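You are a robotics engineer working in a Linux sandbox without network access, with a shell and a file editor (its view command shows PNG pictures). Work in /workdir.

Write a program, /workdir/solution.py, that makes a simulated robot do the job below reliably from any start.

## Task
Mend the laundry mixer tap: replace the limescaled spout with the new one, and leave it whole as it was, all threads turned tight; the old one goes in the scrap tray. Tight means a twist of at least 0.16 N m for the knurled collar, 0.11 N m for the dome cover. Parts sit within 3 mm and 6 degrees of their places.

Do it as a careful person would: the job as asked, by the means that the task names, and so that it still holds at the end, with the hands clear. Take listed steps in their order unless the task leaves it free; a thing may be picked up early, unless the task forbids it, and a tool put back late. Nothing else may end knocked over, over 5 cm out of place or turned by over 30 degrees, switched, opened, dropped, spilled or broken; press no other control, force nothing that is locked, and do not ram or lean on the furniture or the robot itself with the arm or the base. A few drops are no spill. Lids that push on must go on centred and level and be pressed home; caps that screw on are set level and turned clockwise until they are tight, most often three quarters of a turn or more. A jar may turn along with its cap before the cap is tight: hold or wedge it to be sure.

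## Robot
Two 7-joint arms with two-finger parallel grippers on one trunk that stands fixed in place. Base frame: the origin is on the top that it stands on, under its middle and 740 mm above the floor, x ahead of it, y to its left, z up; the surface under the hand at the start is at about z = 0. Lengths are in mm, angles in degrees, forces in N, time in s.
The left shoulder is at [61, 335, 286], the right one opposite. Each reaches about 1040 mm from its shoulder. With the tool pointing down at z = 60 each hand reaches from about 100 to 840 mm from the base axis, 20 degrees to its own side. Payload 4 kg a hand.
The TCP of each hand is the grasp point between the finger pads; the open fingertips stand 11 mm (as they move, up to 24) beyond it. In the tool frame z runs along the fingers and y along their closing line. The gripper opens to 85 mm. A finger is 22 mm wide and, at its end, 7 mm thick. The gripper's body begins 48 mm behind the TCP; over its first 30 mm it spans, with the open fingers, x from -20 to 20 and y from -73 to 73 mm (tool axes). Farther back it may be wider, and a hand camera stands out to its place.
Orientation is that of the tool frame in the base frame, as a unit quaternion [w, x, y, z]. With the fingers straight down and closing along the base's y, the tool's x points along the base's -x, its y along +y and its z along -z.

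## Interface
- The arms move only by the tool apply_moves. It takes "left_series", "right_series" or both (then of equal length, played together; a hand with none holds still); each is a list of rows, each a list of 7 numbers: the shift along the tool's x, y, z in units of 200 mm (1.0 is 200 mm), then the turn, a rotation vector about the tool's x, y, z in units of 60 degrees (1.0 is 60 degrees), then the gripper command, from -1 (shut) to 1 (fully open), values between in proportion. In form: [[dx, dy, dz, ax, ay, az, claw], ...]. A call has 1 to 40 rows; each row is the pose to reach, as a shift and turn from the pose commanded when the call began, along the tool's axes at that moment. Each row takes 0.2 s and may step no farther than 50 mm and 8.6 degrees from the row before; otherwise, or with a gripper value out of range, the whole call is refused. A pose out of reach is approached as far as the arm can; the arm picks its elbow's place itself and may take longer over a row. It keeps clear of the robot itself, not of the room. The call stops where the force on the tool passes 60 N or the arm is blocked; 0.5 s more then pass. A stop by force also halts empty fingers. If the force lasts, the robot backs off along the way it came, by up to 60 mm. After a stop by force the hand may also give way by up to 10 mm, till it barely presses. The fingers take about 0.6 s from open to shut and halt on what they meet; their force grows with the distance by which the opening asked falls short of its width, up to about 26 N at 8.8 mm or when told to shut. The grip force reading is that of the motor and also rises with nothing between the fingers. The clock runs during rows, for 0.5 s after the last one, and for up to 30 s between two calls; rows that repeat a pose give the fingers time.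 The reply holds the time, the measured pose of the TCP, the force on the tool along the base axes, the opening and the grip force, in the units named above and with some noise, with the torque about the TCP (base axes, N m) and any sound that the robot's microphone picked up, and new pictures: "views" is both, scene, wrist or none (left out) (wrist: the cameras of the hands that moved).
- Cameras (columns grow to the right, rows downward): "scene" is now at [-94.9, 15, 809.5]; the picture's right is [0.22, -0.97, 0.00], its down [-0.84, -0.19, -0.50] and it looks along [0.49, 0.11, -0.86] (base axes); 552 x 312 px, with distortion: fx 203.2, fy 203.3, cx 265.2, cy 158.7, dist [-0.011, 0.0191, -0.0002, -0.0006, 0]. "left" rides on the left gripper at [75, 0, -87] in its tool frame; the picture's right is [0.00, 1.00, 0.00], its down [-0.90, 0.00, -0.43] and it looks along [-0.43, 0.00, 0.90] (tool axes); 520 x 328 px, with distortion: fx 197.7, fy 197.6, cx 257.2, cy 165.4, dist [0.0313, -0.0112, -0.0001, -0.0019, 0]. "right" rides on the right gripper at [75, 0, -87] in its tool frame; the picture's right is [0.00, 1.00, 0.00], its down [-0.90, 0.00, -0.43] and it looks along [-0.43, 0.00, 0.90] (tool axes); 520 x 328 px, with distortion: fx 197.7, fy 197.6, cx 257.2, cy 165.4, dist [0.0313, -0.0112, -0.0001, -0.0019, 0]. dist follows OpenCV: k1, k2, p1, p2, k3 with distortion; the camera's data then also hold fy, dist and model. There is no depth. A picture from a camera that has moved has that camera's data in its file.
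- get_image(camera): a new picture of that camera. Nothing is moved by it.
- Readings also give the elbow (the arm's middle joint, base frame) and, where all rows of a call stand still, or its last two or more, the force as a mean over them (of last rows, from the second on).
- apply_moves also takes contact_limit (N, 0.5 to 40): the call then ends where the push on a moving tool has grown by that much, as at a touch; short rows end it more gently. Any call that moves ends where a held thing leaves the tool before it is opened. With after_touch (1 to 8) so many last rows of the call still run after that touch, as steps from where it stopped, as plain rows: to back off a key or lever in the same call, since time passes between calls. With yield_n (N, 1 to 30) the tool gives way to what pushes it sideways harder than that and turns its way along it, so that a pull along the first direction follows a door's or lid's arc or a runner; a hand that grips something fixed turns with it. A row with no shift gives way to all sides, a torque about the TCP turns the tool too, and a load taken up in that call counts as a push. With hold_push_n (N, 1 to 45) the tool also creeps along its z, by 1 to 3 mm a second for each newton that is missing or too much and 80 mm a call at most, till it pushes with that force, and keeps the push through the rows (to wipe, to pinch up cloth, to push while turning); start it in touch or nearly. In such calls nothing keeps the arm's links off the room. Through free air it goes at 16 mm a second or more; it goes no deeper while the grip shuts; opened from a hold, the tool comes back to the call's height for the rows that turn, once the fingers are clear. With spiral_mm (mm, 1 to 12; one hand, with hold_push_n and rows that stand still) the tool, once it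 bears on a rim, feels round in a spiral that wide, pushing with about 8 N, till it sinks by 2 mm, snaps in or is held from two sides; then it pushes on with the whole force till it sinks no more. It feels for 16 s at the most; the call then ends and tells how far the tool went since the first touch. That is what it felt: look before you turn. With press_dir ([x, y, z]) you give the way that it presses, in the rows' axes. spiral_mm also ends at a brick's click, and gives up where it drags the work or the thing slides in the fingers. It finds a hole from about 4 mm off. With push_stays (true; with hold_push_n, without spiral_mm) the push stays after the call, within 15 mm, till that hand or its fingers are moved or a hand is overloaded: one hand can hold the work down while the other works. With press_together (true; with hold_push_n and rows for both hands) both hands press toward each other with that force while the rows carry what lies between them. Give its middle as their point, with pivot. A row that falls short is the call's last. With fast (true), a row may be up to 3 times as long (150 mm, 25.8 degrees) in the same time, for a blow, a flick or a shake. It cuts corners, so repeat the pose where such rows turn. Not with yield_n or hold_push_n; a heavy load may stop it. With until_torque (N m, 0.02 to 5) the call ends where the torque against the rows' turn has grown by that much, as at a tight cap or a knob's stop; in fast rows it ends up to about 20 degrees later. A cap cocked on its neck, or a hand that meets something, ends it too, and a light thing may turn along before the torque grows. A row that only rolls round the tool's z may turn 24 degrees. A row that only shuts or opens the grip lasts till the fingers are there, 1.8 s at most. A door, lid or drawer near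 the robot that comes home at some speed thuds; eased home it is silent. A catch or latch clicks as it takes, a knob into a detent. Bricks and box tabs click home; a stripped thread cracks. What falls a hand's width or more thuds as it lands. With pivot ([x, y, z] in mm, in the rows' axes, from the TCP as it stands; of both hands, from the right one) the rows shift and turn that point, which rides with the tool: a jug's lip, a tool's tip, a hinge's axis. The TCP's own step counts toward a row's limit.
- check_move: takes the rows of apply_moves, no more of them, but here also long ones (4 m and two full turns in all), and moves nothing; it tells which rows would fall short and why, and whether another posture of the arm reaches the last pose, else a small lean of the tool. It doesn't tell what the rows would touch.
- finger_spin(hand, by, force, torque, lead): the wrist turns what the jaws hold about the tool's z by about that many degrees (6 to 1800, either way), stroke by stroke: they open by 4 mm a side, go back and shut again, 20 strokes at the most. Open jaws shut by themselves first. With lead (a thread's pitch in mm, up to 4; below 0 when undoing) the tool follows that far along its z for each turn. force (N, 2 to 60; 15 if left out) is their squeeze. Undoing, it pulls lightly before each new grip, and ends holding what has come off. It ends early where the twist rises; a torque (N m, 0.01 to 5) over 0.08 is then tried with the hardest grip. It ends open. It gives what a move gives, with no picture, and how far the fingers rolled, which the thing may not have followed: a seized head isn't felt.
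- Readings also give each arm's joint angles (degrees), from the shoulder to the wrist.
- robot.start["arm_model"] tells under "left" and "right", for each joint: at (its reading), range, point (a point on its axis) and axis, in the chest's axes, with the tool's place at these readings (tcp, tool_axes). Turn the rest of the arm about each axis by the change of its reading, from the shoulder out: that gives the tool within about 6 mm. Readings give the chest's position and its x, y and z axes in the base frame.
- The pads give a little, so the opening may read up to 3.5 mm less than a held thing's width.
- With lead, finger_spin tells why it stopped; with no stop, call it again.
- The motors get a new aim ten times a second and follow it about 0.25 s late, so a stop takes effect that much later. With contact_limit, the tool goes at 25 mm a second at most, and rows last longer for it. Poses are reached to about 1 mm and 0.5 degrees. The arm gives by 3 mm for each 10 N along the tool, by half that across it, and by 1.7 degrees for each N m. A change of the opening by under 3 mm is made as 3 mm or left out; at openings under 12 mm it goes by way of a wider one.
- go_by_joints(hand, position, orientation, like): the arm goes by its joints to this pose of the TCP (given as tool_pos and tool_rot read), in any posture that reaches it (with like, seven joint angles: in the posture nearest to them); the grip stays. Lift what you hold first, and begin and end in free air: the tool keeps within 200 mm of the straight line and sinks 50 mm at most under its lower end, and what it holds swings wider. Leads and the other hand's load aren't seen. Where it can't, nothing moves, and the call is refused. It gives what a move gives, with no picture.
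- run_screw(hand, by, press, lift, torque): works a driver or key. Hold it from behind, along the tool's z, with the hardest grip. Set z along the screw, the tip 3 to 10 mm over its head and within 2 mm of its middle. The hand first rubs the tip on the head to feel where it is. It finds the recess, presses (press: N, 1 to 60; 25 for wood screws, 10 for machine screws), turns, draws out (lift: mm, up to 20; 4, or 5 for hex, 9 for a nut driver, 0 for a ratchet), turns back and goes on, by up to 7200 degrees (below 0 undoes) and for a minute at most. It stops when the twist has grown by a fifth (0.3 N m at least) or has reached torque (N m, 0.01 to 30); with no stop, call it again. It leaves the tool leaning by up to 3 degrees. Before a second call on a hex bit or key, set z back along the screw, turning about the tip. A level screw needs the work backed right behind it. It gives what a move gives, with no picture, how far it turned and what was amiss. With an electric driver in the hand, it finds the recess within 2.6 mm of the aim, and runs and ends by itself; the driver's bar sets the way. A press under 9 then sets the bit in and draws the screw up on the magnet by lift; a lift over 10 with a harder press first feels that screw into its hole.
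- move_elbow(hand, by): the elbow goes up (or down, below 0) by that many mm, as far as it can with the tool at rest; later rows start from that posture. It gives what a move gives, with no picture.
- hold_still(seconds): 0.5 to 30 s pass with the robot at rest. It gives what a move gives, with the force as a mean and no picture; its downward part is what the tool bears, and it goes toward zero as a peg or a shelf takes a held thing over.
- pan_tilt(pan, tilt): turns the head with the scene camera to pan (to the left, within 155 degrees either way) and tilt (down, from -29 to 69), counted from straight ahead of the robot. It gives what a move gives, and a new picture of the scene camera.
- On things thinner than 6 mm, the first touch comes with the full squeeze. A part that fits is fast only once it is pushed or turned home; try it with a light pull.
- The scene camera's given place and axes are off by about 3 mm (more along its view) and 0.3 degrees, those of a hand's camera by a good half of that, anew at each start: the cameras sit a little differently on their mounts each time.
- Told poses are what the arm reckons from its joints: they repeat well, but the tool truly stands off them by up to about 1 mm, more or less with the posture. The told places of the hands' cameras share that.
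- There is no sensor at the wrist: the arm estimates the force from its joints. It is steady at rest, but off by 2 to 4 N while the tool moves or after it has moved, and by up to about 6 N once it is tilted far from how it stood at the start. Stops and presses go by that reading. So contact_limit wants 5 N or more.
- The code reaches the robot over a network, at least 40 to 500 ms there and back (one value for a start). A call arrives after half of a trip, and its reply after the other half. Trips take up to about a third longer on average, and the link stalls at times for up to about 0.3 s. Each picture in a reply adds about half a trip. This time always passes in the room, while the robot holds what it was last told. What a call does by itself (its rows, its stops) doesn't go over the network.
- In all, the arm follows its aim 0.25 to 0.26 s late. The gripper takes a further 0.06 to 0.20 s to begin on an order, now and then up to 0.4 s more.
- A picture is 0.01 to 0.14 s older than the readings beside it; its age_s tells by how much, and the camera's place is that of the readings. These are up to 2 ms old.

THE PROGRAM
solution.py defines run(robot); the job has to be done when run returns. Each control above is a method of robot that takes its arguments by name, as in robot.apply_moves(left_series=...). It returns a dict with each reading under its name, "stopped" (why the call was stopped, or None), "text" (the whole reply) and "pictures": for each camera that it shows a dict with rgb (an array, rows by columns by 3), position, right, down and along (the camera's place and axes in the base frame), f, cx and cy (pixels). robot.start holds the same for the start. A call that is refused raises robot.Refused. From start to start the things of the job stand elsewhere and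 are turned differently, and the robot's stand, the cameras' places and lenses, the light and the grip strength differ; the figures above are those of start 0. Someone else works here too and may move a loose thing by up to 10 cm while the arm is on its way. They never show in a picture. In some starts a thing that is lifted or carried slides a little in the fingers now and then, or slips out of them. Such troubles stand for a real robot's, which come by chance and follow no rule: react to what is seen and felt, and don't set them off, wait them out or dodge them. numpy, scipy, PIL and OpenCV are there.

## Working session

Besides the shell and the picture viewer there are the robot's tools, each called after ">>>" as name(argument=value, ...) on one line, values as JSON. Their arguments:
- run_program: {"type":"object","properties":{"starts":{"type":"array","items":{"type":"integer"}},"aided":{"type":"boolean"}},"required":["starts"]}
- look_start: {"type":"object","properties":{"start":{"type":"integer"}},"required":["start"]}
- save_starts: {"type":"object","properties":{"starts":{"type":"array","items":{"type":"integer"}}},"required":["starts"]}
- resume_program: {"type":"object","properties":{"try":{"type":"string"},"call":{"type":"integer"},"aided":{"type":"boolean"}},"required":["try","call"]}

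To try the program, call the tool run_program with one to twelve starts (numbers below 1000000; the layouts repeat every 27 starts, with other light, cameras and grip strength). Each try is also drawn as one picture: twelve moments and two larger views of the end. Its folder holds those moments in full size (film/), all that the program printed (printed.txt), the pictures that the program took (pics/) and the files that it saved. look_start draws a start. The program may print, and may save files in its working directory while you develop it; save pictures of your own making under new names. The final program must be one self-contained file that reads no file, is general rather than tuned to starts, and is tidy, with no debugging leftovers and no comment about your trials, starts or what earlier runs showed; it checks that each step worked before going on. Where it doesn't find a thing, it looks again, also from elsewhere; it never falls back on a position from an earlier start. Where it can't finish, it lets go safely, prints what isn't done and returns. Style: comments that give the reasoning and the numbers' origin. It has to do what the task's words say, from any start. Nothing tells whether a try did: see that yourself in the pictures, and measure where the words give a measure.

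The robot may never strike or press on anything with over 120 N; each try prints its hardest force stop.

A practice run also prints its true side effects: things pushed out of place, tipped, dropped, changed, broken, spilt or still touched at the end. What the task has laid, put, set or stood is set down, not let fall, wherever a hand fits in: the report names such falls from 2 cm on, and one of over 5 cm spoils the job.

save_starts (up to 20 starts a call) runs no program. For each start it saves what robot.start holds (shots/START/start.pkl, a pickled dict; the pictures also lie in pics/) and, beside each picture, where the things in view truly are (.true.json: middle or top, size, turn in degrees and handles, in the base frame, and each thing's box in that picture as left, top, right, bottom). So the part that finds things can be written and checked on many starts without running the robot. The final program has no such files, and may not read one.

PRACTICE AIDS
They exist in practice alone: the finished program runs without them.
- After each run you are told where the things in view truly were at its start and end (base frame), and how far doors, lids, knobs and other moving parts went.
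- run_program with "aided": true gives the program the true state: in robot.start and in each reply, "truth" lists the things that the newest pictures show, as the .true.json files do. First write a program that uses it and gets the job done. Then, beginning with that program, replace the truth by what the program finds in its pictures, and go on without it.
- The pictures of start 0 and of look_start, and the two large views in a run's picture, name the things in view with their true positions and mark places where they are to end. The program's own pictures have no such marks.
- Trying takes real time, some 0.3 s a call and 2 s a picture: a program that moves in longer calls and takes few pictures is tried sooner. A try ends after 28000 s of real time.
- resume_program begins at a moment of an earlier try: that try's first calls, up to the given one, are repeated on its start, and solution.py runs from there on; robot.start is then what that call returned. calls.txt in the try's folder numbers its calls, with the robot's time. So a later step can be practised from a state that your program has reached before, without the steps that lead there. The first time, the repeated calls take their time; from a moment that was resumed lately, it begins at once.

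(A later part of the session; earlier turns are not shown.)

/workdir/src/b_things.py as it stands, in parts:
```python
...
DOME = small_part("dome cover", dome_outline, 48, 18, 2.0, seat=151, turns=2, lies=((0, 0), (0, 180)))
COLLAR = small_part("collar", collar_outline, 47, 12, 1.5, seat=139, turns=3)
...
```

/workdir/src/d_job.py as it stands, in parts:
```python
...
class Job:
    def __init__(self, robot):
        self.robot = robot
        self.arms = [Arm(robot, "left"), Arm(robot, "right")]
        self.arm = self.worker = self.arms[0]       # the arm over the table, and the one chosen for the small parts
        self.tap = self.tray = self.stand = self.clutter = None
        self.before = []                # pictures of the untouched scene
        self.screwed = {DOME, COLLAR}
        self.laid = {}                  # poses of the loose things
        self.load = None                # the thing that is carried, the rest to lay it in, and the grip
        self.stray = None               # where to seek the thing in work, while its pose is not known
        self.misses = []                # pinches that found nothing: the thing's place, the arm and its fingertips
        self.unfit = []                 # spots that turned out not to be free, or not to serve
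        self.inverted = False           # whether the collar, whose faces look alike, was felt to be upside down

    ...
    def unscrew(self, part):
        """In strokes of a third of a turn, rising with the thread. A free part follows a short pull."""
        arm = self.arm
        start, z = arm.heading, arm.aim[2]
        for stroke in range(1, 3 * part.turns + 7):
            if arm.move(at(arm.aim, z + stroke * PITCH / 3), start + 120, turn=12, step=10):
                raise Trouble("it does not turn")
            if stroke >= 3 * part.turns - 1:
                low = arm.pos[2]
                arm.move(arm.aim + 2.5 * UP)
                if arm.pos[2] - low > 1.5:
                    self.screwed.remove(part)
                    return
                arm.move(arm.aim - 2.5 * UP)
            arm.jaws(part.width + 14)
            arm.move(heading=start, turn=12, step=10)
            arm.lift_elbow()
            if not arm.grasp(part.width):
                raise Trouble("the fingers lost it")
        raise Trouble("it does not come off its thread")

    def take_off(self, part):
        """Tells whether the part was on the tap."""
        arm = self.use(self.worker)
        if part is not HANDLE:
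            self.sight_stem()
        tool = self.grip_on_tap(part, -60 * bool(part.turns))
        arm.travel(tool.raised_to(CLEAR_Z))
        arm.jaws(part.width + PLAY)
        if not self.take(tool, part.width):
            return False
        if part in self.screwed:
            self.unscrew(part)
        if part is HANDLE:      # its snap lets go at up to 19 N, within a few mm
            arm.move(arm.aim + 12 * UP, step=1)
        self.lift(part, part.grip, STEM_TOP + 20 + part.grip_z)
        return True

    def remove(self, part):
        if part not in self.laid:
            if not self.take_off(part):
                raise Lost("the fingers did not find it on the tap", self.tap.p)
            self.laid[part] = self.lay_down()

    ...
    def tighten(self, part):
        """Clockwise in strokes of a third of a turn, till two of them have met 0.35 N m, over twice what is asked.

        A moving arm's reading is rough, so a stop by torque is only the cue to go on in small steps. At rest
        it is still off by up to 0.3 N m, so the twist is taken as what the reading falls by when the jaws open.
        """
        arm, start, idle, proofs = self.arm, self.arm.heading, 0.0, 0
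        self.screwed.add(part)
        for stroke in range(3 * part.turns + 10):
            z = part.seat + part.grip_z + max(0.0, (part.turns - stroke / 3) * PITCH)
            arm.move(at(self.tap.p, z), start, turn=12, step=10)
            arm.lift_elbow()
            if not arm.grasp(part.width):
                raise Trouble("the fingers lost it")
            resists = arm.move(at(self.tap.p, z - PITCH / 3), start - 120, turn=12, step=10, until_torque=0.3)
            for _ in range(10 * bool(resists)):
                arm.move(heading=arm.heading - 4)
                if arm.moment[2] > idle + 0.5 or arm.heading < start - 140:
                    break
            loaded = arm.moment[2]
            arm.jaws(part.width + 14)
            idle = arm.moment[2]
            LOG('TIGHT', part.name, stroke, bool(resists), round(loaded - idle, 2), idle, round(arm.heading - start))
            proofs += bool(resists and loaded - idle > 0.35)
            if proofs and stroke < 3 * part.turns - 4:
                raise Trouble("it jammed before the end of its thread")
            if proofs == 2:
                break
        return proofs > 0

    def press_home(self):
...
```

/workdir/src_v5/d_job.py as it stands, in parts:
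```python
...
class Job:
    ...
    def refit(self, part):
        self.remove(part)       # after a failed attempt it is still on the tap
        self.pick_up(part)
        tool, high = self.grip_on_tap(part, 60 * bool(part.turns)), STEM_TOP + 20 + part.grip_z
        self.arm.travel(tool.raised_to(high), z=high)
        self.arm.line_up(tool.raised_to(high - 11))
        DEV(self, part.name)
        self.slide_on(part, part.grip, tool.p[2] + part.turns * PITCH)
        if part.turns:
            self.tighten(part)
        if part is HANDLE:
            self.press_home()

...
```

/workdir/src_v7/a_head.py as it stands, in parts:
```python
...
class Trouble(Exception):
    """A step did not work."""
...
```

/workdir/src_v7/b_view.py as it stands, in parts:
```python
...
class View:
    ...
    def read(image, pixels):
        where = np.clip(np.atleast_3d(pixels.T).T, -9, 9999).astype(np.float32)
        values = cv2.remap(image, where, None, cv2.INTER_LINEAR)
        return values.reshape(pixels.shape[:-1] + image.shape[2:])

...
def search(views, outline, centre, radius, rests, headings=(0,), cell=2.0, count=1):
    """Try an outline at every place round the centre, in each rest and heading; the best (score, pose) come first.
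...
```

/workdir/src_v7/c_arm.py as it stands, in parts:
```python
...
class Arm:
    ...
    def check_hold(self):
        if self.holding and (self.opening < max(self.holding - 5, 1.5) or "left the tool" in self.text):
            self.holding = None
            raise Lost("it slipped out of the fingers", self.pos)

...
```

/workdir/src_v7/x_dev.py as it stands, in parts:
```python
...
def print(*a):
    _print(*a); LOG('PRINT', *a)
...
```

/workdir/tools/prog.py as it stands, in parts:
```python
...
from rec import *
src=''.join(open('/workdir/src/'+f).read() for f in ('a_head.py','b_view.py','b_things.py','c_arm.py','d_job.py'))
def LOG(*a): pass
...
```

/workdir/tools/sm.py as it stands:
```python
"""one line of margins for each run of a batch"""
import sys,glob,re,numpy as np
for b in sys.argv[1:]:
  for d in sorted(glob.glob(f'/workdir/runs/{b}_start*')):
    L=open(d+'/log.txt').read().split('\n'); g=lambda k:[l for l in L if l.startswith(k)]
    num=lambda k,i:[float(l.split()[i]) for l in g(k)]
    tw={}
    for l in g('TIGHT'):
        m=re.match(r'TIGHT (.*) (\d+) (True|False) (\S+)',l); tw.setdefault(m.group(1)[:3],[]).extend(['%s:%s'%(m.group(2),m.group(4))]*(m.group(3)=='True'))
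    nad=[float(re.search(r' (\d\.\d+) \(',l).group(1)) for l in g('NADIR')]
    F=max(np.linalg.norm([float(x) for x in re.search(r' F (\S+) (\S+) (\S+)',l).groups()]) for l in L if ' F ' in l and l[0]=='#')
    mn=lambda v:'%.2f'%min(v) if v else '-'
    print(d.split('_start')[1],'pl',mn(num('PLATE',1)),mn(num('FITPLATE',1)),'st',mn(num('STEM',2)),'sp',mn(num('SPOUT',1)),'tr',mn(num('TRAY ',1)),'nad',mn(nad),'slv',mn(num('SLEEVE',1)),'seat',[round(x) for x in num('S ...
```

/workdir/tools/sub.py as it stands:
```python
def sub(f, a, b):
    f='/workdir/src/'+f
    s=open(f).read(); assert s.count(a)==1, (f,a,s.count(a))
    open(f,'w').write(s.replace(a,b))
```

>>> run_program(starts=[136,137,138,139,140,141,142,143,144,145,146,147], aided=true)

```text
start 136: the program ran to its end; ended at 755 s after 418 calls; force stops 0; side effects: none; picture: runs/037_start136/film.png
truly, at the start (base frame, mm): new spout middle [327.0, -179.0, 59.0], turned -123.0 degrees; glide ring middle [369.0, 50.0, 134.0], turned -90.0 degrees; knurled collar middle [370.0, 50.0, 145.0], turned -90.0 degrees; dome cover middle [370.0, 50.0, 160.0], turned -90.0 degrees; tap handle middle [332.0, 50.0, 190.0], turned -90.0 degrees; limescaled spout middle [291.0, 50.0, 117.0], turned -90.0 degrees; mixer scrap top [319.0, 386.0, 4.0], turned -110.0 degrees; spout stand middle [336.0, -185.0, 24.0], turned -123.0 degrees; leaflet middle [616.0, -220.0, 133.0], turned -98.0 degrees
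truly, at the end (base frame, mm): new spout middle [292.0, 50.0, 118.0], turned -90.0 degrees; glide ring middle [371.0, 50.0, 135.0], turned -91.0 degrees; knurled collar middle [370.0, 50.0, 145.0], turned -88.0 degrees; dome cover middle [370.0, 50.0, 160.0], turned -12.0 degrees; tap handle middle [332.0, 50.0, 190.0], turned -90.0 degrees; limescaled spout middle [318.0, 389.0, 31.0], turned 72.0 degrees; mixer scrap top [319.0, 386.0, 4.0], turned -110.0 degrees; scrap tray middle [319.0, 386.0, 14.0], turned -110.0 degrees
The tap is mended.

start 137: the program ran to its end; ended at 795 s after 441 calls; force stops 0; side effects: none; picture: runs/037_start137/film.png
truly, at the start (base frame, mm): new spout middle [276.0, -236.0, 59.0], turned -116.0 degrees; glide ring middle [419.0, -50.0, 134.0], turned -90.0 degrees; knurled collar middle [420.0, -50.0, 145.0], turned -90.0 degrees; dome cover middle [420.0, -50.0, 160.0], turned -90.0 degrees; tap handle middle [382.0, -50.0, 190.0], turned -90.0 degrees; limescaled spout middle [341.0, -50.0, 117.0], turned -90.0 degrees; mixer scrap top [337.0, 257.0, 4.0], turned -106.0 degrees; spout stand middle [286.0, -241.0, 24.0], turned -116.0 degrees
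truly, at the end (base frame, mm): new spout middle [342.0, -50.0, 118.0], turned -91.0 degrees; glide ring middle [421.0, -50.0, 135.0], turned -123.0 degrees; knurled collar middle [420.0, -50.0, 145.0], turned 74.0 degrees; dome cover middle [420.0, -50.0, 160.0], turned -47.0 degrees; tap handle middle [382.0, -50.0, 190.0], turned -90.0 degrees; limescaled spout middle [338.0, 261.0, 31.0], turned -105.0 degrees; mixer scrap top [337.0, 257.0, 4.0], turned -106.0 degrees; leaflet middle [588.0, -394.0, 133.0], turned -107.0 degrees
The tap is mended.

start 138: the program ran to its end; ended at 787 s after 446 calls; force stops 0; side effects: none; picture: runs/037_start138/film.png
truly, at the start (base frame, mm): new spout middle [371.0, -235.0, 59.0], turned -97.0 degrees; glide ring middle [419.0, -50.0, 134.0], turned -90.0 degrees; knurled collar middle [420.0, -50.0, 145.0], turned -90.0 degrees; dome cover middle [420.0, -50.0, 160.0], turned -90.0 degrees; tap handle middle [382.0, -50.0, 190.0], turned -90.0 degrees; limescaled spout middle [341.0, -50.0, 117.0], turned -90.0 degrees; mixer scrap top [272.0, 163.0, 4.0], turned -72.0 degrees; scrap tray middle [272.0, 163.0, 14.0], turned -72.0 degrees
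truly, at the end (base frame, mm): new spout middle [342.0, -50.0, 117.0], turned -90.0 degrees; glide ring middle [420.0, -51.0, 135.0], turned -91.0 degrees; knurled collar middle [420.0, -50.0, 145.0], turned 28.0 degrees; dome cover middle [420.0, -50.0, 160.0], turned 118.0 degrees; tap handle middle [382.0, -50.0, 190.0], turned -91.0 degrees; limescaled spout middle [273.0, 161.0, 31.0], turned -72.0 degrees; mixer scrap top [272.0, 163.0, 4.0], turned -72.0 degrees
The tap is mended.

start 139: the program ran to its end; ended at 901 s after 461 calls; force stops 0; side effects: none; picture: runs/037_start139/film.png
truly, at the start (base frame, mm): new spout middle [411.0, -256.0, 59.0], turned -121.0 degrees; glide ring middle [419.0, -50.0, 134.0], turned -90.0 degrees; knurled collar middle [420.0, -50.0, 145.0], turned -90.0 degrees; dome cover middle [420.0, -50.0, 160.0], turned -90.0 degrees; tap handle middle [382.0, -50.0, 190.0], turned -90.0 degrees; limescaled spout middle [341.0, -50.0, 117.0], turned -90.0 degrees; mixer scrap top [274.0, 266.0, 4.0], turned -101.0 degrees; spout stand middle [420.0, -261.0, 24.0], turned -121.0 degrees; scrap tray middle [274.0, 266.0, 14.0], turned -101.0 degrees
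truly, at the end (base frame, mm): new spout middle [342.0, -50.0, 118.0], turned -90.0 degrees; glide ring middle [420.0, -50.0, 134.0], turned -121.0 degrees; knurled collar middle [420.0, -50.0, 145.0], turned -47.0 degrees; dome cover middle [420.0, -50.0, 160.0], turned -32.0 degrees; tap handle middle [382.0, -50.0, 190.0], turned -90.0 degrees; limescaled spout middle [278.0, 264.0, 31.0], turned -99.0 degrees; mixer scrap top [274.0, 266.0, 4.0], turned -101.0 degrees
The tap is mended.

start 140: the program ran to its end; ended at 803 s after 491 calls; force stops 0; side effects: none; picture: runs/037_start140/film.png
truly, at the start (base frame, mm): new spout middle [290.0, -263.0, 59.0], turned -79.0 degrees; glide ring middle [269.0, -100.0, 134.0], turned -90.0 degrees; knurled collar middle [270.0, -100.0, 145.0], turned -90.0 degrees; dome cover middle [270.0, -100.0, 160.0], turned -90.0 degrees; tap handle middle [232.0, -100.0, 190.0], turned -90.0 degrees; limescaled spout middle [191.0, -100.0, 117.0], turned -90.0 degrees; mixer scrap top [268.0, 165.0, 4.0], turned -97.0 degrees
truly, at the end (base frame, mm): new spout middle [192.0, -100.0, 118.0], turned -90.0 degrees; glide ring middle [271.0, -100.0, 134.0], turned -154.0 degrees; knurled collar middle [270.0, -100.0, 145.0], turned -87.0 degrees; dome cover middle [270.0, -100.0, 160.0], turned -170.0 degrees; tap handle middle [232.0, -100.0, 190.0], turned -90.0 degrees; limescaled spout middle [262.0, 159.0, 31.0], turned -96.0 degrees; mixer scrap top [268.0, 165.0, 4.0], turned -97.0 degrees; leaflet middle [566.0, -395.0, 133.0], turned -90.0 degrees; spout stand middle [300.0, -261.0, 24.0], turned -79.0 degrees
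The tap is mended.

start 141: the program ran to its end; ended at 889 s after 534 calls; force stops 0; side effects: none; picture: runs/037_start141/film.png
truly, at the start (base frame, mm): new spout middle [304.0, -239.0, 59.0], turned -98.0 degrees; glide ring middle [419.0, -50.0, 134.0], turned -90.0 degrees; knurled collar middle [420.0, -50.0, 145.0], turned -90.0 degrees; dome cover middle [420.0, -50.0, 160.0], turned -90.0 degrees; tap handle middle [382.0, -50.0, 190.0], turned -90.0 degrees; limescaled spout middle [341.0, -50.0, 117.0], turned -90.0 degrees; mixer scrap top [476.0, 285.0, 4.0], turned -68.0 degrees; scrap tray middle [476.0, 285.0, 14.0], turned -68.0 degrees; spout stand middle [315.0, -240.0, 24.0], turned -98.0 degrees; leaflet middle [678.0, -353.0, 133.0], turned -96.0 degrees
truly, at the end (base frame, mm): new spout middle [342.0, -50.0, 118.0], turned -90.0 degrees; glide ring middle [420.0, -50.0, 135.0], turned -121.0 degrees; knurled collar middle [420.0, -50.0, 145.0], turned -37.0 degrees; dome cover middle [420.0, -50.0, 160.0], turned 23.0 degrees; tap handle middle [382.0, -50.0, 190.0], turned -90.0 degrees; limescaled spout middle [476.0, 280.0, 31.0], turned -69.0 degrees; mixer scrap top [476.0, 285.0, 4.0], turned -68.0 degrees
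The tap is mended.

start 142: the program ran to its end; ended at 845 s after 466 calls; force stops 0; side effects: none; picture: runs/037_start142/film.png
truly, at the start (base frame, mm): new spout middle [346.0, -219.0, 59.0], turned -119.0 degrees; glide ring middle [319.0, 0.0, 134.0], turned -90.0 degrees; knurled collar middle [320.0, 0.0, 145.0], turned -90.0 degrees; dome cover middle [320.0, 0.0, 160.0], turned -90.0 degrees; tap handle middle [282.0, 0.0, 190.0], turned -90.0 degrees; limescaled spout middle [241.0, 0.0, 117.0], turned -90.0 degrees; mixer scrap top [355.0, 260.0, 4.0], turned -79.0 degrees; spout stand middle [355.0, -224.0, 24.0], turned -119.0 degrees; leaflet middle [590.0, -247.0, 133.0], turned -89.0 degrees; scrap tray middle [355.0, 260.0, 14.0], turned -79.0 degrees
truly, at the end (base frame, mm): new spout middle [242.0, 0.0, 118.0], turned -91.0 degrees; glide ring middle [321.0, 0.0, 135.0], turned -152.0 degrees; knurled collar middle [320.0, 0.0, 145.0], turned 22.0 degrees; dome cover middle [320.0, 0.0, 160.0], turned 127.0 degrees; tap handle middle [282.0, 1.0, 190.0], turned -91.0 degrees; limescaled spout middle [356.0, 262.0, 31.0], turned -81.0 degrees; mixer scrap top [355.0, 260.0, 4.0], turned -79.0 degrees
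dome cover: it slipped out of the fingers
dome cover: it does not come free
The tap is mended.

start 143: the program ran to its end; ended at 870 s after 473 calls; force stops 0; side effects: none; picture: runs/037_start143/film.png
truly, at the start (base frame, mm): new spout middle [257.0, -271.0, 59.0], turned -69.0 degrees; glide ring middle [419.0, -50.0, 134.0], turned -90.0 degrees; knurled collar middle [420.0, -50.0, 145.0], turned -90.0 degrees; dome cover middle [420.0, -50.0, 160.0], turned -90.0 degrees; tap handle middle [382.0, -50.0, 190.0], turned -90.0 degrees; limescaled spout middle [341.0, -50.0, 117.0], turned -90.0 degrees; mixer scrap top [514.0, 207.0, 4.0], turned -91.0 degrees; spout stand middle [267.0, -268.0, 24.0], turned -69.0 degrees
truly, at the end (base frame, mm): new spout middle [342.0, -50.0, 118.0], turned -90.0 degrees; glide ring middle [421.0, -50.0, 135.0], turned 178.0 degrees; knurled collar middle [420.0, -50.0, 145.0], turned 23.0 degrees; dome cover middle [420.0, -50.0, 160.0], turned 94.0 degrees; tap handle middle [382.0, -50.0, 190.0], turned -90.0 degrees; limescaled spout middle [518.0, 205.0, 31.0], turned -93.0 degrees; mixer scrap top [514.0, 207.0, 4.0], turned -91.0 degrees; spout stand middle [267.0, -268.0, 24.0], turned -69.0 degrees
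dome cover: it no longer lies where it was
The tap is mended.

start 144: the program ran to its end; ended at 856 s after 463 calls; force stops 0; side effects: none; picture: runs/037_start144/film.png
truly, at the start (base frame, mm): new spout middle [456.0, -264.0, 59.0], turned -88.0 degrees; glide ring middle [419.0, -50.0, 134.0], turned -90.0 degrees; knurled collar middle [420.0, -50.0, 145.0], turned -90.0 degrees; dome cover middle [420.0, -50.0, 160.0], turned -90.0 degrees; tap handle middle [382.0, -50.0, 190.0], turned -90.0 degrees; limescaled spout middle [341.0, -50.0, 117.0], turned -90.0 degrees; mixer scrap top [287.0, 184.0, 4.0], turned -93.0 degrees; scrap tray middle [287.0, 184.0, 14.0], turned -93.0 degrees; spout stand middle [467.0, -264.0, 24.0], turned -88.0 degrees
truly, at the end (base frame, mm): new spout middle [342.0, -50.0, 118.0], turned -90.0 degrees; glide ring middle [421.0, -50.0, 135.0], turned -92.0 degrees; knurled collar middle [420.0, -50.0, 145.0], turned 28.0 degrees; dome cover middle [420.0, -50.0, 160.0], turned 74.0 degrees; tap handle middle [382.0, -51.0, 190.0], turned -89.0 degrees; limescaled spout middle [297.0, 183.0, 31.0], turned -93.0 degrees; mixer scrap top [287.0, 184.0, 4.0], turned -93.0 degrees
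The tap is mended.

start 145: the program ran to its end; ended at 892 s after 518 calls; force stops 0; side effects: none; picture: runs/037_start145/film.png
truly, at the start (base frame, mm): new spout middle [559.0, 226.0, 59.0], turned 8.0 degrees; glide ring middle [305.0, 120.0, 134.0], turned 45.0 degrees; knurled collar middle [304.0, 120.0, 145.0], turned 45.0 degrees; dome cover middle [304.0, 120.0, 160.0], turned 45.0 degrees; tap handle middle [331.0, 93.0, 190.0], turned 45.0 degrees; limescaled spout middle [360.0, 65.0, 117.0], turned 45.0 degrees; mixer scrap top [211.0, -211.0, 4.0], turned 25.0 degrees; leaflet middle [431.0, 526.0, 133.0], turned 45.0 degrees; scrap tray middle [211.0, -211.0, 14.0], turned 25.0 degrees; spout stand middle [557.0, 236.0, 24.0], turned 8.0 degrees
truly, at the end (base frame, mm): new spout middle [360.0, 65.0, 118.0], turned 45.0 degrees; glide ring middle [304.0, 120.0, 134.0], turned 105.0 degrees; knurled collar middle [304.0, 120.0, 145.0], turned 92.0 degrees; dome cover middle [304.0, 120.0, 160.0], turned 152.0 degrees; tap handle middle [331.0, 93.0, 190.0], turned 45.0 degrees; limescaled spout middle [215.0, -213.0, 31.0], turned -156.0 degrees; mixer scrap top [211.0, -211.0, 4.0], turned 25.0 degrees; leaflet middle [431.0, 526.0, 133.0], turned 45.0 degrees
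The tap is mended.

start 146: the program ran to its end; ended at 772 s after 457 calls; force stops 0; side effects: none; picture: runs/037_start146/film.png
truly, at the start (base frame, mm): new spout middle [436.0, -227.0, 59.0], turned -101.0 degrees; glide ring middle [419.0, -50.0, 134.0], turned -90.0 degrees; knurled collar middle [420.0, -50.0, 145.0], turned -90.0 degrees; dome cover middle [420.0, -50.0, 160.0], turned -90.0 degrees; tap handle middle [382.0, -50.0, 190.0], turned -90.0 degrees; limescaled spout middle [341.0, -50.0, 117.0], turned -90.0 degrees; mixer scrap top [366.0, 188.0, 4.0], turned -62.0 degrees; spout stand middle [446.0, -229.0, 24.0], turned -101.0 degrees; scrap tray middle [366.0, 188.0, 14.0], turned -62.0 degrees; leaflet middle [700.0, -364.0, 133.0], turned -84.0 degrees
truly, at the end (base frame, mm): new spout middle [342.0, -51.0, 117.0], turned -90.0 degrees; glide ring middle [421.0, -50.0, 134.0], turned -92.0 degrees; knurled collar middle [420.0, -50.0, 145.0], turned 59.0 degrees; dome cover middle [420.0, -50.0, 160.0], turned 14.0 degrees; tap handle middle [382.0, -50.0, 190.0], turned -90.0 degrees; limescaled spout middle [368.0, 190.0, 31.0], turned -63.0 degrees; mixer scrap top [366.0, 188.0, 4.0], turned -62.0 degrees
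The tap is mended.

start 147: the program ran to its end; ended at 868 s after 496 calls; force stops 0; side effects: none; picture: runs/037_start147/film.png
truly, at the start (base frame, mm): new spout middle [298.0, -245.0, 59.0], turned -120.0 degrees; glide ring middle [369.0, -50.0, 134.0], turned -90.0 degrees; knurled collar middle [370.0, -50.0, 145.0], turned -90.0 degrees; dome cover middle [370.0, -50.0, 160.0], turned -90.0 degrees; tap handle middle [332.0, -50.0, 190.0], turned -90.0 degrees; limescaled spout middle [291.0, -50.0, 117.0], turned -90.0 degrees; mixer scrap top [459.0, 174.0, 4.0], turned -122.0 degrees
truly, at the end (base frame, mm): new spout middle [292.0, -50.0, 117.0], turned -91.0 degrees; glide ring middle [370.0, -51.0, 135.0], turned 179.0 degrees; knurled collar middle [370.0, -50.0, 145.0], turned 73.0 degrees; dome cover middle [370.0, -50.0, 160.0], turned -31.0 degrees; tap handle middle [332.0, -50.0, 190.0], turned -90.0 degrees; limescaled spout middle [462.0, 170.0, 31.0], turned -123.0 degrees; mixer scrap top [459.0, 174.0, 4.0], turned -122.0 degrees; spout stand middle [307.0, -250.0, 24.0], turned -120.0 degrees
glide ring: the fingers did not find it
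The tap is mended.
```

```bash
cd /workdir; python tools/sm.py 037
```

```text
136 pl 0.64 0.79 st 0.94 sp 0.57 tr 0.71 nad 0.68 slv 0.75 seat [0, 1, 0, 1, 1] tw 8:0.64 9:0.8 / 5:0.69 6:0.68 turn [-1.0, 0.5] F28 | 
137 pl 0.64 0.80 st 0.95 sp 0.59 tr 0.73 nad 0.65 slv 0.73 seat [0, 1, 0, 0, 1] tw 8:0.63 9:0.54 / 5:0.66 6:0.64 turn [-0.5] F26 | 
138 pl 0.66 0.82 st 0.97 sp 0.63 tr 0.64 nad 0.68 slv 0.84 seat [-1, 1, 0, 2, 1] tw 8:0.23 9:0.76 10:0.83 / 5:0.66 6:0.82 turn [-1.5, 0.0] F22 | 
139 pl 0.60 0.82 st 0.97 sp 0.61 tr 0.71 nad 0.72 slv 0.82 seat [-1, 0, 1, 1, 2] tw 8:0.04 9:0.52 10:0.62 / 5:0.66 6:0.66 turn [-1.0, 0.0] F23 | 
140 pl 0.66 0.83 st 0.96 sp 0.58 tr 0.69 nad 0.66 slv 0.79 seat [-1, 0, 0, 1, 1] tw 1:0.08 3:0.0 4:0.02 9:0.61 10:0.56 / 3:0.0 6:0.73 7:0.62 turn [-2.5, 0.0] F22 | 
141 pl 0.63 0.79 st 0.95 sp 0.63 tr 0.67 nad 0.68 slv 0.76 seat [0, 1, 1, 1, 1] tw 8:0.28 9:0.61 10:0.67 / 5:0.65 6:0.72 turn [-1.5, 0.0] F22 | 
142 pl 0.58 0.84 st 0.97 sp 0.59 tr 0.67 nad 0.69 slv 0.78 seat [0, 0, 6, 2, 1] tw 8:1.1 9:0.96 / 5:0.52 6:0.76 turn [0.5] F24 | dome cover: it slipped out of the fingers; dome cover: it does not come free
143 pl 0.63 0.85 st 0.98 sp 0.74 tr 0.70 nad 0.16 slv 0.82 seat [0, 0, -1, 0, 1] tw 8:0.55 9:0.84 / 5:0.64 6:0.82 turn [-1.0, 0.0] F23 | dome cover: it no longer lies where it was
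144 pl 0.61 0.79 st 0.95 sp 0.56 tr 0.66 nad 0.73 slv 0.78 seat [0, 2, 0, 1, 0] tw 8:0.75 9:0.71 / 0:0.01 6:0.56 7:0.52 turn [-1.0, 0.0] F26 | 
145 pl 0.71 0.85 st 0.97 sp 0.50 tr 0.70 nad 0.72 slv 0.83 seat [0, 0, 0, 0, 1] tw 1:0.03 8:0.65 9:0.58 / 2:0.0 3:0.0 6:0.4 7:0.04 8:0.02 9:0.65 turn [-1.5, 0.0] F22 | 
146 pl 0.64 0.82 st 0.96 sp 0.63 tr 0.65 nad 0.76 slv 0.78 seat [0, 1, 0, 1, 1] tw 0:0.01 9:0.87 10:0.99 / 5:1.01 6:1.02 turn [-1.0, 0.0] F23 | 
147 pl 0.60 0.80 st 0.96 sp 0.60 tr 0.73 nad 0.69 slv 0.74 seat [0, 0, 0, 0, 1] tw 8:0.65 9:0.57 / 6:0.51 7:0.6 turn [-1.5, -0.5] F26 | glide ring: the fingers did not find it
```

```bash
cd /workdir; awk '/TIGHT dome cover 5/{f=1} f{print} /TIGHT dome cover 9/{exit}' runs/037_start145/log.txt | sed -E 's/ l | r / /; s/<refit(<insist)?//; s/ J .*stopped/ stopped/; s/ tl [^F]*F [^M]*/ /' | cut -c1-150
```

```text
TIGHT dome cover 5 False 0.12 0.0 -120
#403 t759 move<tighten p 305.1 119.9 175.1 h 122.0 Mz -0.03 w 61.6 g 0 J 43 38 -31 84 21 64 44
#404 t760 jaws<grasp<tighten p 304.0 120.0 174.9 h 121.8 Mz -0.12 w 46.9 g 26 J 43 38 -31 83 21 64 44
#405 t761 move<tighten p 304.1 119.9 174.8 h 106.8 Mz -0.01 w 47.6 g 26 stopped in row 3 (right hand): the torque grew by the amount asked; the comman
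#406 t762 move<tighten p 304.1 119.9 174.8 h 103.4 Mz 0.04 w 47.6 g 26 J 46 37 -26 83 17 64 28
#407 t763 move<tighten p 304.1 119.9 174.7 h 99.5 Mz 0.14 w 47.6 g 26 J 46 37 -25 83 17 64 25
#408 t764 move<tighten p 304.0 120.2 174.7 h 95.6 Mz 0.34 w 47.9 g 26 J 47 37 -24 83 16 64 21
#409 t765 move<tighten p 304.1 119.9 174.6 h 91.6 Mz 0.32 w 47.9 g 27 J 47 37 -24 83 15 63 18
#410 t766 move<tighten p 304.1 120.1 174.6 h 87.6 Mz 0.22 w 47.6 g 26 J 48 36 -22 83 14 63 15
#411 t766 move<tighten p 304.1 120.2 174.5 h 83.1 Mz 0.04 w 47.2 g 25 J 48 36 -21 84 14 63 11
#412 t767 move<tighten p 304.1 120.1 174.6 h 79.0 Mz -0.07 w 46.9 g 24 J 49 36 -20 84 13 63 7
#413 t768 move<tighten p 304.4 120.6 174.5 h 76.1 Mz 0.48 w 46.5 g 23 J 50 36 -20 84 12 63 5
#414 t769 move<tighten p 304.3 120.1 174.4 h 72.2 Mz 0.43 w 47.2 g 26 J 50 36 -19 84 12 63 1
#415 t770 move<tighten p 304.2 120.0 174.5 h 67.7 Mz 0.37 w 47.6 g 26 J 51 36 -18 84 11 62 -2
#416 t772 jaws<tighten p 304.1 120.1 174.6 h 66.7 Mz -0.03 w 61.6 g 0 J 51 36 -17 84 11 62 -3
TIGHT dome cover 6 True 0.4 -0.03 -55
#417 t774 move<tighten p 305.0 120.2 175.3 h 122.2 Mz -0.04 w 61.6 g 0 J 43 38 -31 83 21 64 44
#418 t776 jaws<grasp<tighten p 304.1 120.0 175.3 h 122.1 Mz -0.01 w 47.9 g 26 J 43 38 -31 83 21 65 44
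#419 t777 move<tighten p 304.3 119.9 175.3 h 120.3 Mz -0.20 w 47.2 g 25 stopped in row 2 (right hand): the torque grew by the amount asked; the comman
#420 t778 move<tighten p 304.0 120.4 175.4 h 116.8 Mz 0.05 w 46.5 g 24 J 44 38 -30 83 20 64 40
#421 t778 move<tighten p 304.0 120.4 175.4 h 112.8 Mz 0.17 w 46.5 g 23 J 44 38 -29 83 19 64 36
#422 t779 move<tighten p 304.0 120.4 175.3 h 109.0 Mz 0.00 w 46.5 g 24 J 45 38 -28 83 18 64 33
#423 t780 move<tighten p 304.0 121.0 175.2 h 105.7 Mz 0.45 w 46.9 g 24 J 46 37 -27 83 18 64 30
#424 t781 move<tighten p 304.1 119.6 175.2 h 101.4 Mz 0.47 w 47.2 g 25 J 46 37 -26 84 17 63 26
#425 t782 move<tighten p 304.0 120.0 175.1 h 97.4 Mz 0.28 w 47.6 g 27 J 47 37 -25 84 16 63 23
#426 t783 move<tighten p 304.1 120.3 174.9 h 93.4 Mz 0.31 w 47.9 g 27 J 47 37 -24 84 16 63 20
#427 t783 move<tighten p 304.2 120.3 174.9 h 89.0 Mz 0.20 w 47.9 g 27 J 48 36 -23 84 15 63 16
#428 t784 move<tighten p 304.2 120.2 174.8 h 84.6 Mz 0.16 w 47.6 g 26 J 48 36 -22 84 14 63 12
#429 t785 move<tighten p 304.2 120.3 174.9 h 80.7 Mz 0.02 w 46.9 g 24 J 49 36 -21 84 13 63 9
#430 t786 jaws<tighten p 304.2 120.3 174.8 h 80.7 Mz -0.02 w 61.9 g 0 J 49 36 -21 84 13 63 9
TIGHT dome cover 7 True 0.04 -0.02 -42
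#431 t788 move<tighten p 304.1 120.2 175.0 h 122.1 Mz 0.08 w 61.9 g 0 J 43 38 -31 83 21 64 44
#432 t790 jaws<grasp<tighten p 304.1 120.1 175.1 h 122.1 Mz 0.02 w 47.9 g 27 J 43 38 -31 83 21 64 44
#433 t790 move<tighten p 304.1 120.1 175.1 h 119.0 Mz -0.10 w 47.2 g 25 stopped in row 2 (right hand): the torque grew by the amount asked; the comman
#434 t791 move<tighten p 304.1 120.1 175.1 h 115.2 Mz 0.06 w 46.9 g 24 J 44 38 -29 83 19 64 38
#435 t792 move<tighten p 304.0 120.4 175.2 h 111.6 Mz 0.16 w 46.5 g 23 J 45 38 -28 83 19 64 35
#436 t793 move<tighten p 303.9 120.6 175.1 h 108.0 Mz 0.28 w 46.5 g 23 J 45 37 -28 83 18 64 32
#437 t794 move<tighten p 303.9 121.0 175.1 h 104.5 Mz 0.46 w 46.9 g 24 J 46 37 -27 83 17 64 29
#438 t795 move<tighten p 304.2 119.8 175.0 h 100.1 Mz 0.47 w 47.6 g 26 J 46 37 -26 84 17 63 25
#439 t796 move<tighten p 304.1 120.1 174.9 h 96.2 Mz 0.31 w 47.9 g 26 J 47 37 -25 84 16 63 22
#440 t796 move<tighten p 304.1 120.2 174.8 h 91.9 Mz 0.27 w 47.9 g 27 J 47 36 -24 84 15 63 18
#441 t797 move<tighten p 304.1 120.3 174.8 h 87.9 Mz 0.25 w 47.6 g 26 J 48 36 -22 84 14 63 15
#442 t798 move<tighten p 304.2 120.2 174.8 h 83.5 Mz 0.16 w 47.2 g 26 J 48 36 -21 84 14 62 11
#443 t799 move<tighten p 304.2 120.2 174.8 h 79.4 Mz 0.10 w 46.9 g 23 J 49 36 -20 84 13 62 8
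#444 t800 jaws<tighten p 304.2 120.2 174.7 h 79.4 Mz 0.08 w 61.9 g 0 J 49 36 -20 84 13 62 8
TIGHT dome cover 8 True 0.02 0.08 -43
#445 t802 move<tighten p 304.6 119.7 174.9 h 122.4 Mz -0.07 w 61.9 g 0 J 43 38 -31 83 21 64 44
#446 t803 jaws<grasp<tighten p 304.4 119.7 175.1 h 122.2 Mz -0.05 w 47.9 g 27 J 43 38 -31 83 21 64 44
#447 t805 move<tighten p 304.1 120.3 175.2 h 106.7 Mz -0.16 w 46.5 g 24 stopped in row 2 (right hand): the torque grew by the amount asked; the comman
#448 t806 move<tighten p 304.0 120.3 175.0 h 103.8 Mz 0.48 w 46.9 g 24 J 46 37 -26 83 17 64 29
#449 t806 move<tighten p 304.0 120.1 174.9 h 99.9 Mz 0.36 w 47.6 g 26 J 46 37 -26 84 16 64 25
#450 t807 move<tighten p 304.0 120.6 174.8 h 95.8 Mz 0.39 w 47.9 g 26 J 47 37 -24 84 16 63 22
#451 t808 move<tighten p 304.1 120.0 174.7 h 91.7 Mz 0.29 w 47.9 g 26 J 47 36 -24 84 15 63 18
#452 t809 move<tighten p 304.1 119.9 174.7 h 87.1 Mz 0.14 w 47.6 g 26 J 48 36 -22 84 14 63 14
#453 t810 move<tighten p 304.1 119.9 174.7 h 83.4 Mz 0.04 w 47.2 g 26 J 48 36 -21 84 14 63 11
#454 t810 move<tighten p 304.1 119.9 174.7 h 78.9 Mz 0.09 w 46.9 g 24 J 49 36 -20 84 13 62 7
#455 t811 move<tighten p 304.2 120.5 174.7 h 75.8 Mz 0.60 w 46.9 g 24 J 50 36 -19 84 12 62 5
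#456 t813 jaws<tighten p 304.2 120.0 175.5 h 74.8 Mz -0.05 w 61.6 g 0 J 50 36 -19 84 12 62 4
TIGHT dome cover 9 True 0.65 -0.05 -47
```

```bash
cd /workdir; grep -n "PRINT" runs/037_start142/log.txt runs/037_start147/log.txt; n=$(grep -n "PRINT dome cover: it slipped" runs/037_start142/log.txt | cut -d: -f1); sed -n "$((n-3)),$((n+36))p" runs/037_start142/log.txt | sed -E 's/ J [-0-9 ]*/ /' | cut -c1-200
```

```text
runs/037_start142/log.txt:108:PRINT dome cover: it slipped out of the fingers
runs/037_start142/log.txt:121:PRINT dome cover: it does not come free
runs/037_start142/log.txt:540:PRINT The tap is mended.
runs/037_start147/log.txt:285:PRINT glide ring: the fingers did not find it
runs/037_start147/log.txt:576:PRINT The tap is mended.
#91 t182 l move<unscrew<take_off<remove p 321.0 0.2 177.3 h 8.1 tl -0.3 0.3 F 0.0 1.0 -1.9 Mz 0.01 w 47.2 g 39 
#92 t183 l move<unscrew<take_off<remove p 320.6 0.1 180.1 h 7.9 tl -0.3 0.3 F 0.0 1.2 -2.6 Mz -0.04 w 47.2 g 39 
#93 t186 l move<lift<take_off<remove p 320.8 0.1 232.9 h 7.8 tl -0.2 -0.0 F 1.2 1.4 -1.6 Mz -0.02 w 42.0 g 37 
PRINT dome cover: it slipped out of the fingers
TROUBLE dome cover Lost('it slipped out of the fingers')
#94 t187 l jaws<let_go<insist p 320.8 0.1 232.8 h 7.8 tl -0.2 -0.0 F 1.2 1.4 -1.3 Mz 0.00 w 64.0 g 0 
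#95 t189 l move<rise<let_go<insist p 321.3 -0.2 300.1 h 7.8 tl -0.2 -0.0 F 1.7 0.6 -0.8 Mz 0.06 w 64.0 g 0 
#96 t193 l move<go<travel<take_off p 320.5 0.3 300.0 h -112.3 tl 0.2 -0.0 F -0.8 0.3 -1.1 Mz 0.04 w 64.0 g 0 
#97 t195 l move<go<travel<take_off p 320.7 0.3 249.6 h -112.2 tl 0.2 -0.0 F 0.0 1.1 -0.9 Mz 0.08 w 64.0 g 0 
#98 t196 l jaws<take_off<recover<insist p 320.7 0.3 249.8 h -112.2 tl 0.2 -0.0 F 0.1 1.0 -0.9 Mz 0.08 w 70.0 g 0 
#99 t197 l move<line_up<take<take_off p 320.8 0.3 202.8 h -112.2 tl 0.1 0.1 F -0.2 1.7 0.4 Mz 0.03 w 70.0 g 0 
#100 t198 l move<line_up<take<take_off p 320.6 0.2 199.0 h -112.2 tl 0.2 -0.0 F -0.3 1.3 0.1 Mz 0.08 w 70.0 g 0 
#101 t199 l move<line_up<take<take_off p 320.9 0.2 194.7 h -112.2 tl 0.1 0.1 F -0.2 1.5 0.4 Mz 0.06 w 70.0 g 0 
#102 t200 l move<lower<take<take_off p 320.7 -0.0 174.7 h -112.2 tl 0.1 0.1 F 0.7 1.3 1.0 Mz 0.08 w 70.0 g 0 
#103 t202 l jaws<grasp<take<take_off p 320.8 -0.0 174.8 h -112.2 tl 0.3 0.0 F 0.7 1.3 1.2 Mz 0.05 w 46.5 g 39 
#104 t203 l move<lift<take_off<recover p 320.8 -0.0 174.7 h -112.2 tl 0.1 0.1 F 0.9 -0.2 -1.8 Mz 0.09 w 46.5 g 39 stopped in row 3 (left hand): the force on the tool changed by as much as was asked; t
PRINT dome cover: it does not come free
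TROUBLE dome cover Trouble('it does not come free')
#105 t204 l jaws<let_go<insist p 320.8 0.1 174.7 h -112.2 tl 0.1 0.1 F 0.3 1.2 -0.2 Mz 0.08 w 68.2 g 0 
#106 t206 l move<rise<let_go<insist p 320.1 0.5 300.4 h -112.2 tl 0.2 -0.0 F -0.2 1.1 -0.7 Mz 0.07 w 68.2 g 0 
#107 t207 l move<go<travel<take_off p 320.4 0.5 300.3 h -112.2 tl 0.2 -0.0 F -0.4 1.2 -0.8 Mz 0.06 w 68.2 g 0 
#108 t209 l move<go<travel<take_off p 320.5 0.3 249.6 h -112.2 tl 0.1 0.1 F 0.1 1.0 0.2 Mz 0.03 w 68.2 g 0 
#109 t210 l jaws<take_off<recover<insist p 320.4 0.4 249.7 h -112.2 tl 0.1 0.1 F 0.1 1.0 0.0 Mz 0.03 w 71.8 g 0 
#110 t211 l move<line_up<take<take_off p 319.7 0.3 202.8 h -112.2 tl 0.1 0.1 F 1.2 0.3 -0.5 Mz 0.07 w 71.8 g 0 
#111 t212 l move<line_up<take<take_off p 321.7 -0.3 198.5 h -112.2 tl 0.1 0.1 F 1.3 1.3 -0.4 Mz 0.04 w 71.8 g 0 
#112 t213 l move<line_up<take<take_off p 320.4 1.0 195.4 h -112.2 tl 0.1 0.1 F 1.3 1.5 -0.4 Mz 0.10 w 71.8 g 0 
#113 t214 l move<lower<take<take_off p 320.6 0.3 174.8 h -112.2 tl 0.1 0.1 F 0.7 1.1 -0.4 Mz 0.07 w 71.8 g 0 
#114 t216 l jaws<grasp<take<take_off p 321.0 0.4 174.9 h -112.0 tl 0.3 0.0 F 3.2 0.6 -0.2 Mz 0.07 w 46.5 g 38 
#115 t220 l move<lift<take_off<recover p 320.7 0.5 233.2 h -112.2 tl 0.2 -0.0 F 0.8 0.3 -0.5 Mz 0.06 w 46.5 g 38 
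#116 t223 l move<go<travel<lay_down p 610.6 140.8 232.8 h -30.0 tl 0.3 -0.2 F 0.6 0.4 -1.6 Mz 0.04 w 46.5 g 39 
#117 t226 l move<go<travel<lay_down p 610.2 139.8 53.1 h -30.0 tl 0.1 0.1 F -0.2 0.8 -0.8 Mz 0.12 w 46.5 g 38 
#118 t230 l move<lower<lay_down<recover p 610.1 140.9 23.1 h -30.0 tl 0.1 0.1 F -0.3 2.3 1.0 Mz 0.08 w 46.5 g 38 stopped in row 19 (left hand): the force on the tool changed by as much as was asked; t
#119 t232 l move<lower<lay_down<recover p 610.2 140.8 23.1 h -30.0 tl 0.1 0.1 F -0.1 2.2 1.0 Mz 0.12 w 46.5 g 38 stopped in row 4 (left hand): the force on the tool changed by as much as was asked; th
LAID dome cover -0.8 (610.6 140.3 0.0 h-120.0)
#120 t233 l jaws<lay_down<recover<insist p 610.2 140.8 23.0 h -30.0 tl 0.1 0.1 F 0.2 1.8 0.2 Mz 0.12 w 64.4 g 0 
#121 t234 l move<rise<lay_down<recover p 610.3 140.3 99.9 h -30.0 tl 0.1 0.1 F 1.6 1.6 -1.7 Mz 0.07 w 64.4 g 0 
#122 t236 l jaws<let_go<recover<insist p 610.2 140.4 99.7 h -30.0 tl 0.1 -0.0 F 1.5 1.6 -1.6 Mz 0.05 w 85.0 g 0 
#123 t238 l move<rise<let_go<recover p 610.4 140.6 300.1 h -30.1 tl 0.1 -0.0 F 0.7 0.7 -0.5 Mz 0.05 w 85.0 g 0 
#124 t239 l jaws<look_with<surround<seek p 610.4 140.4 299.6 h -30.1 tl 0.1 -0.0 F 0.8 0.7 -0.3 Mz 0.05 w 85.0 g 0 
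#125 t243 l move<go<travel<circle p 583.8 118.0 299.6 h -139.6 tl -0.0 0.1 F 0.7 1.0 -0.8 Mz 0.12 w 85.0 g 0 
```

```bash
cd /workdir; cat > /tmp/tw.py <<'E'
import glob,re,numpy as np
rows=[];G=[]
for d in sorted(glob.glob('/workdir/runs/03[0-9]_start*')+glob.glob('/workdir/runs/02[3-9]_start*')):
    try: L=open(d+'/log.txt').read().split('\n')
    except: continue
    cur=[];g=None;st=[]
    for l in L:
        if 'jaws<grasp<tighten' in l: cur=[]; g=float(re.search(r' g (\d+)',l).group(1)); first=True
        elif 'move<tighten' in l: cur.append(float(re.search(r'Mz (\S+)',l).group(1)))
        m=re.match(r'TIGHT (.*) (\d+) (True|False) (\S+) (\S+)',l)
        if m and cur: st.append((m.group(1),int(m.group(2)),m.group(3)=='True',float(m.group(4)),float(m.group(5)),cur[:],g))
    for part in ('collar','dome cover'):
        s=[x for x in st if x[0]==part]
        if not s: continue
        ft=next((i for i,x in enumerate(s) if x[2] and x[3]>0.35),None)
        if ft is None: print('never',d,part); continue
        G.append(s[0][6])
        for i,x in enumerate(s):
            if x[2] and len(x[5])>1: rows.append((d[-12:],part,x[1],'free' if i<ft-1 else 'pre' if i<ft else 'tight',max(x[5][1:])-x[4],x[3],x[6],len(x[5])-1))
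            if not x[2] and x[3]>0.25: print('noresist',d[-12:],x)
print('grips',np.percentile(G,[0,5,25,50,75,100]),len(G))
for k in ('free','pre','tight'):
    v=np.array([r[4] for r in rows if r[3]==k]); print(k,len(v),np.round(np.percentile(v,[0,5,50,95,100]),2))
print(sorted([r for r in rows if r[3]=='free'],key=lambda r:-r[4])[:6])
print(sorted([r for r in rows if r[3]=='tight'],key=lambda r:r[4])[:6])
E
python /tmp/tw.py; n=$(grep -n "PRINT glide" runs/037_start147/log.txt | cut -d: -f1); sed -n "$((n-12)),$((n+1))p" runs/037_start147/log.txt | sed -E 's/ J [-0-9 ]*/ /' | cut -c1-170; tools/rv 037_start147 | sed -n 5,12p
```

```text
never /workdir/runs/032_start12 collar
noresist /032_start23 ('collar', 4, False, 0.34, -0.35, [-0.01], 34.0)
noresist /033_start19 ('collar', 0, False, 0.26, -0.02, [0.24], 37.0)
noresist /033_start19 ('collar', 2, False, 0.28, -0.1, [0.18], 37.0)
noresist /033_start19 ('collar', 8, False, 0.3, 0.22, [0.52], 36.0)
noresist 036_start124 ('collar', 2, False, 0.27, -0.17, [0.1], 27.0)
grips [24. 25. 29. 33. 37. 43.] 70
free 29 [0.   0.02 0.12 0.21 0.36]
pre 3 [0.23 0.23 0.24 0.5  0.53]
tight 96 [0.36 0.46 0.66 1.01 1.12]
[('036_start124', 'dome cover', 1, 'free', 0.36, -0.01, 27.0, 10), ('037_start140', 'collar', 3, 'free', 0.22, 0.0, 30.0, 10), ('036_start123', 'collar', 1, 'free', 0.2, 0.09, 30.0, 10), ('037_start140', 'collar', 4, 'free', 0.19, 0.02, 31.0, 10), ('037_start140', 'dome cover', 3, 'free', 0.19, 0.0, 30.0, 10), ('/033_start19', 'dome cover', 2, 'free', 0.18000000000000002, 0.01, 37.0, 10)]
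[('036_start124', 'collar', 9, 'tight', 0.36, 0.36, 28.0, 4), ('/033_start17', 'collar', 8, 'tight', 0.36000000000000004, 0.36, 40.0, 1), ('037_start145', 'dome cover', 8, 'tight', 0.38999999999999996, 0.02, 27.0, 10), ('/032_start16', 'collar', 8, 'tight', 0.41000000000000003, 0.41, 30.0, 1), ('036_start127', 'dome cover', 6, 'tight', 0.41000000000000003, 0.41, 33.0, 3), ('/032_start23', 'dome cover', 6, 'tight', 0.48, 0.48, 34.0, 3)]
#243 t480 r move<go<travel<pick_up p 469.9 -424.9 112.7 h -90.0 tl 0.2 0.2 F 1.9 -1.3 -0.2 Mz -0.01 w 72.0 g 0 
#244 pic right look<look_at<pick_up<refit
NADIR glide ring 0.82 (469.0 -499.2 0.1 h-120.0)
#245 t482 r move<go<pick_up<refit p 469.6 -499.7 112.8 h -90.0 tl 0.3 0.2 F -0.4 0.5 0.6 Mz 0.03 w 72.0 g 0 
#246 t484 r move<go<pick_up<refit p 469.6 -498.8 67.9 h -90.0 tl 0.3 0.2 F -0.2 -1.0 0.1 Mz 0.01 w 72.0 g 0 
#247 pic right look<look_at<pick_up<refit
NADIR glide ring 0.89 (469.2 -498.8 0.1 h-120.0)
#248 t485 r move<line_up<take<pick_up p 469.1 -499.4 50.5 h -90.0 tl 0.2 0.2 F -0.6 -1.1 0.6 Mz 0.04 w 72.0 g 0 
#249 t486 r move<line_up<take<pick_up p 469.1 -499.2 46.7 h -90.0 tl 0.3 0.2 F 0.0 -0.5 0.3 Mz 0.04 w 72.5 g 0 
#250 t487 r move<line_up<take<pick_up p 469.1 -499.0 43.2 h -90.0 tl 0.3 0.2 F 0.6 -0.6 1.8 Mz 0.04 w 72.0 g 0 
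#251 t488 r move<lower<take<pick_up p 468.9 -499.2 22.7 h -90.0 tl 0.2 0.2 F 0.1 -1.4 1.7 Mz -0.08 w 72.0 g 0 
#252 t490 r jaws<grasp<take<pick_up p 469.8 -499.3 24.1 h -90.2 tl 0.2 0.1 F 0.4 -2.2 2.9 Mz -0.11 w 0.0 g 19 
PRINT glide ring: the fingers did not find it
TROUBLE glide ring Lost('the fingers did not find it')
TRAYZ -0.6
>>> glide ring Lost('the fingers did not find it')
SIGHT glide ring 170 0.91 (477 -555 0 h135) t0 | 0.91 (477 -555 0 h-45) t0 | 0.90 (477 -555 0 h45) t0 | 0.58 (477 -557 2 h90) t19
SIGHT glide ring 50 0.97 (477 -555 0 h0) t0 | 0.97 (477 -555 0 h135) t0 | 0.30 (480 -555 10 h-44) t9 | 0.20 (464 -598 0 h90) t0
FOUND glide ring (477 -555 0 h0) tilt 0 (0 0 0 h0)
TRUE glide ring [477.0, -556.0, 4.0] tilt 0 ERR [0 0 0. ] 0
END t 868 cpu 15
```

```bash
cd /workdir; cat > /tmp/e.py <<'E'
exec(open('/tmp/sub.py').read())
sub('d_job.py','''till two of them have met 0.35 N m, over twice what is asked.
''','''till two of them have met 0.3 N m, about twice what is asked.
''')
sub('d_job.py','''        self.screwed.add(part)
''','')
sub('d_job.py','''idle + 0.5 or arm.heading < start - 140:
''','''idle + 0.42 or arm.heading < start - 140:    # weak pads slip at about 0.45
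''')
sub('d_job.py','''            proofs += bool(resists and loaded - idle > 0.35)
            if proofs and stroke < 3 * part.turns - 4:
                raise Trouble("it jammed before the end of its thread")
            if proofs == 2:
                break
        return proofs > 0
''','''            proofs += bool(resists and loaded - idle > 0.3)
            if proofs == 2:
                break
        if stroke < 3 * part.turns - 2:
            raise Trouble("it jammed before the end of its thread")
        return proofs > 0
''')
sub('d_job.py','''                    self.screwed.remove(part)
''','')
sub('d_job.py','''        if part in self.screwed:
''','''        if part.turns:
''')
sub('d_job.py','''        self.screwed = {DOME, COLLAR}
''','')
sub('c_arm.py','''(self.opening < max(self.holding - 5, 1.5) or''','''(self.opening < 0.6 * self.holding or''')
E
python /tmp/e.py; ./mk; grep -n screwed src/*.py
```

```text
src/a_head.py:3:The tap is a stack on one upright axis: from the top a snap-on handle, a screwed dome cover, a
src/a_head.py:4:screwed collar, a loose glide ring and the spout's sleeve. The program takes the four small parts
src/b_things.py:14:def screwed_plate_outline(eye):
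src/d_job.py:167:        outline = screwed_plate_outline
```

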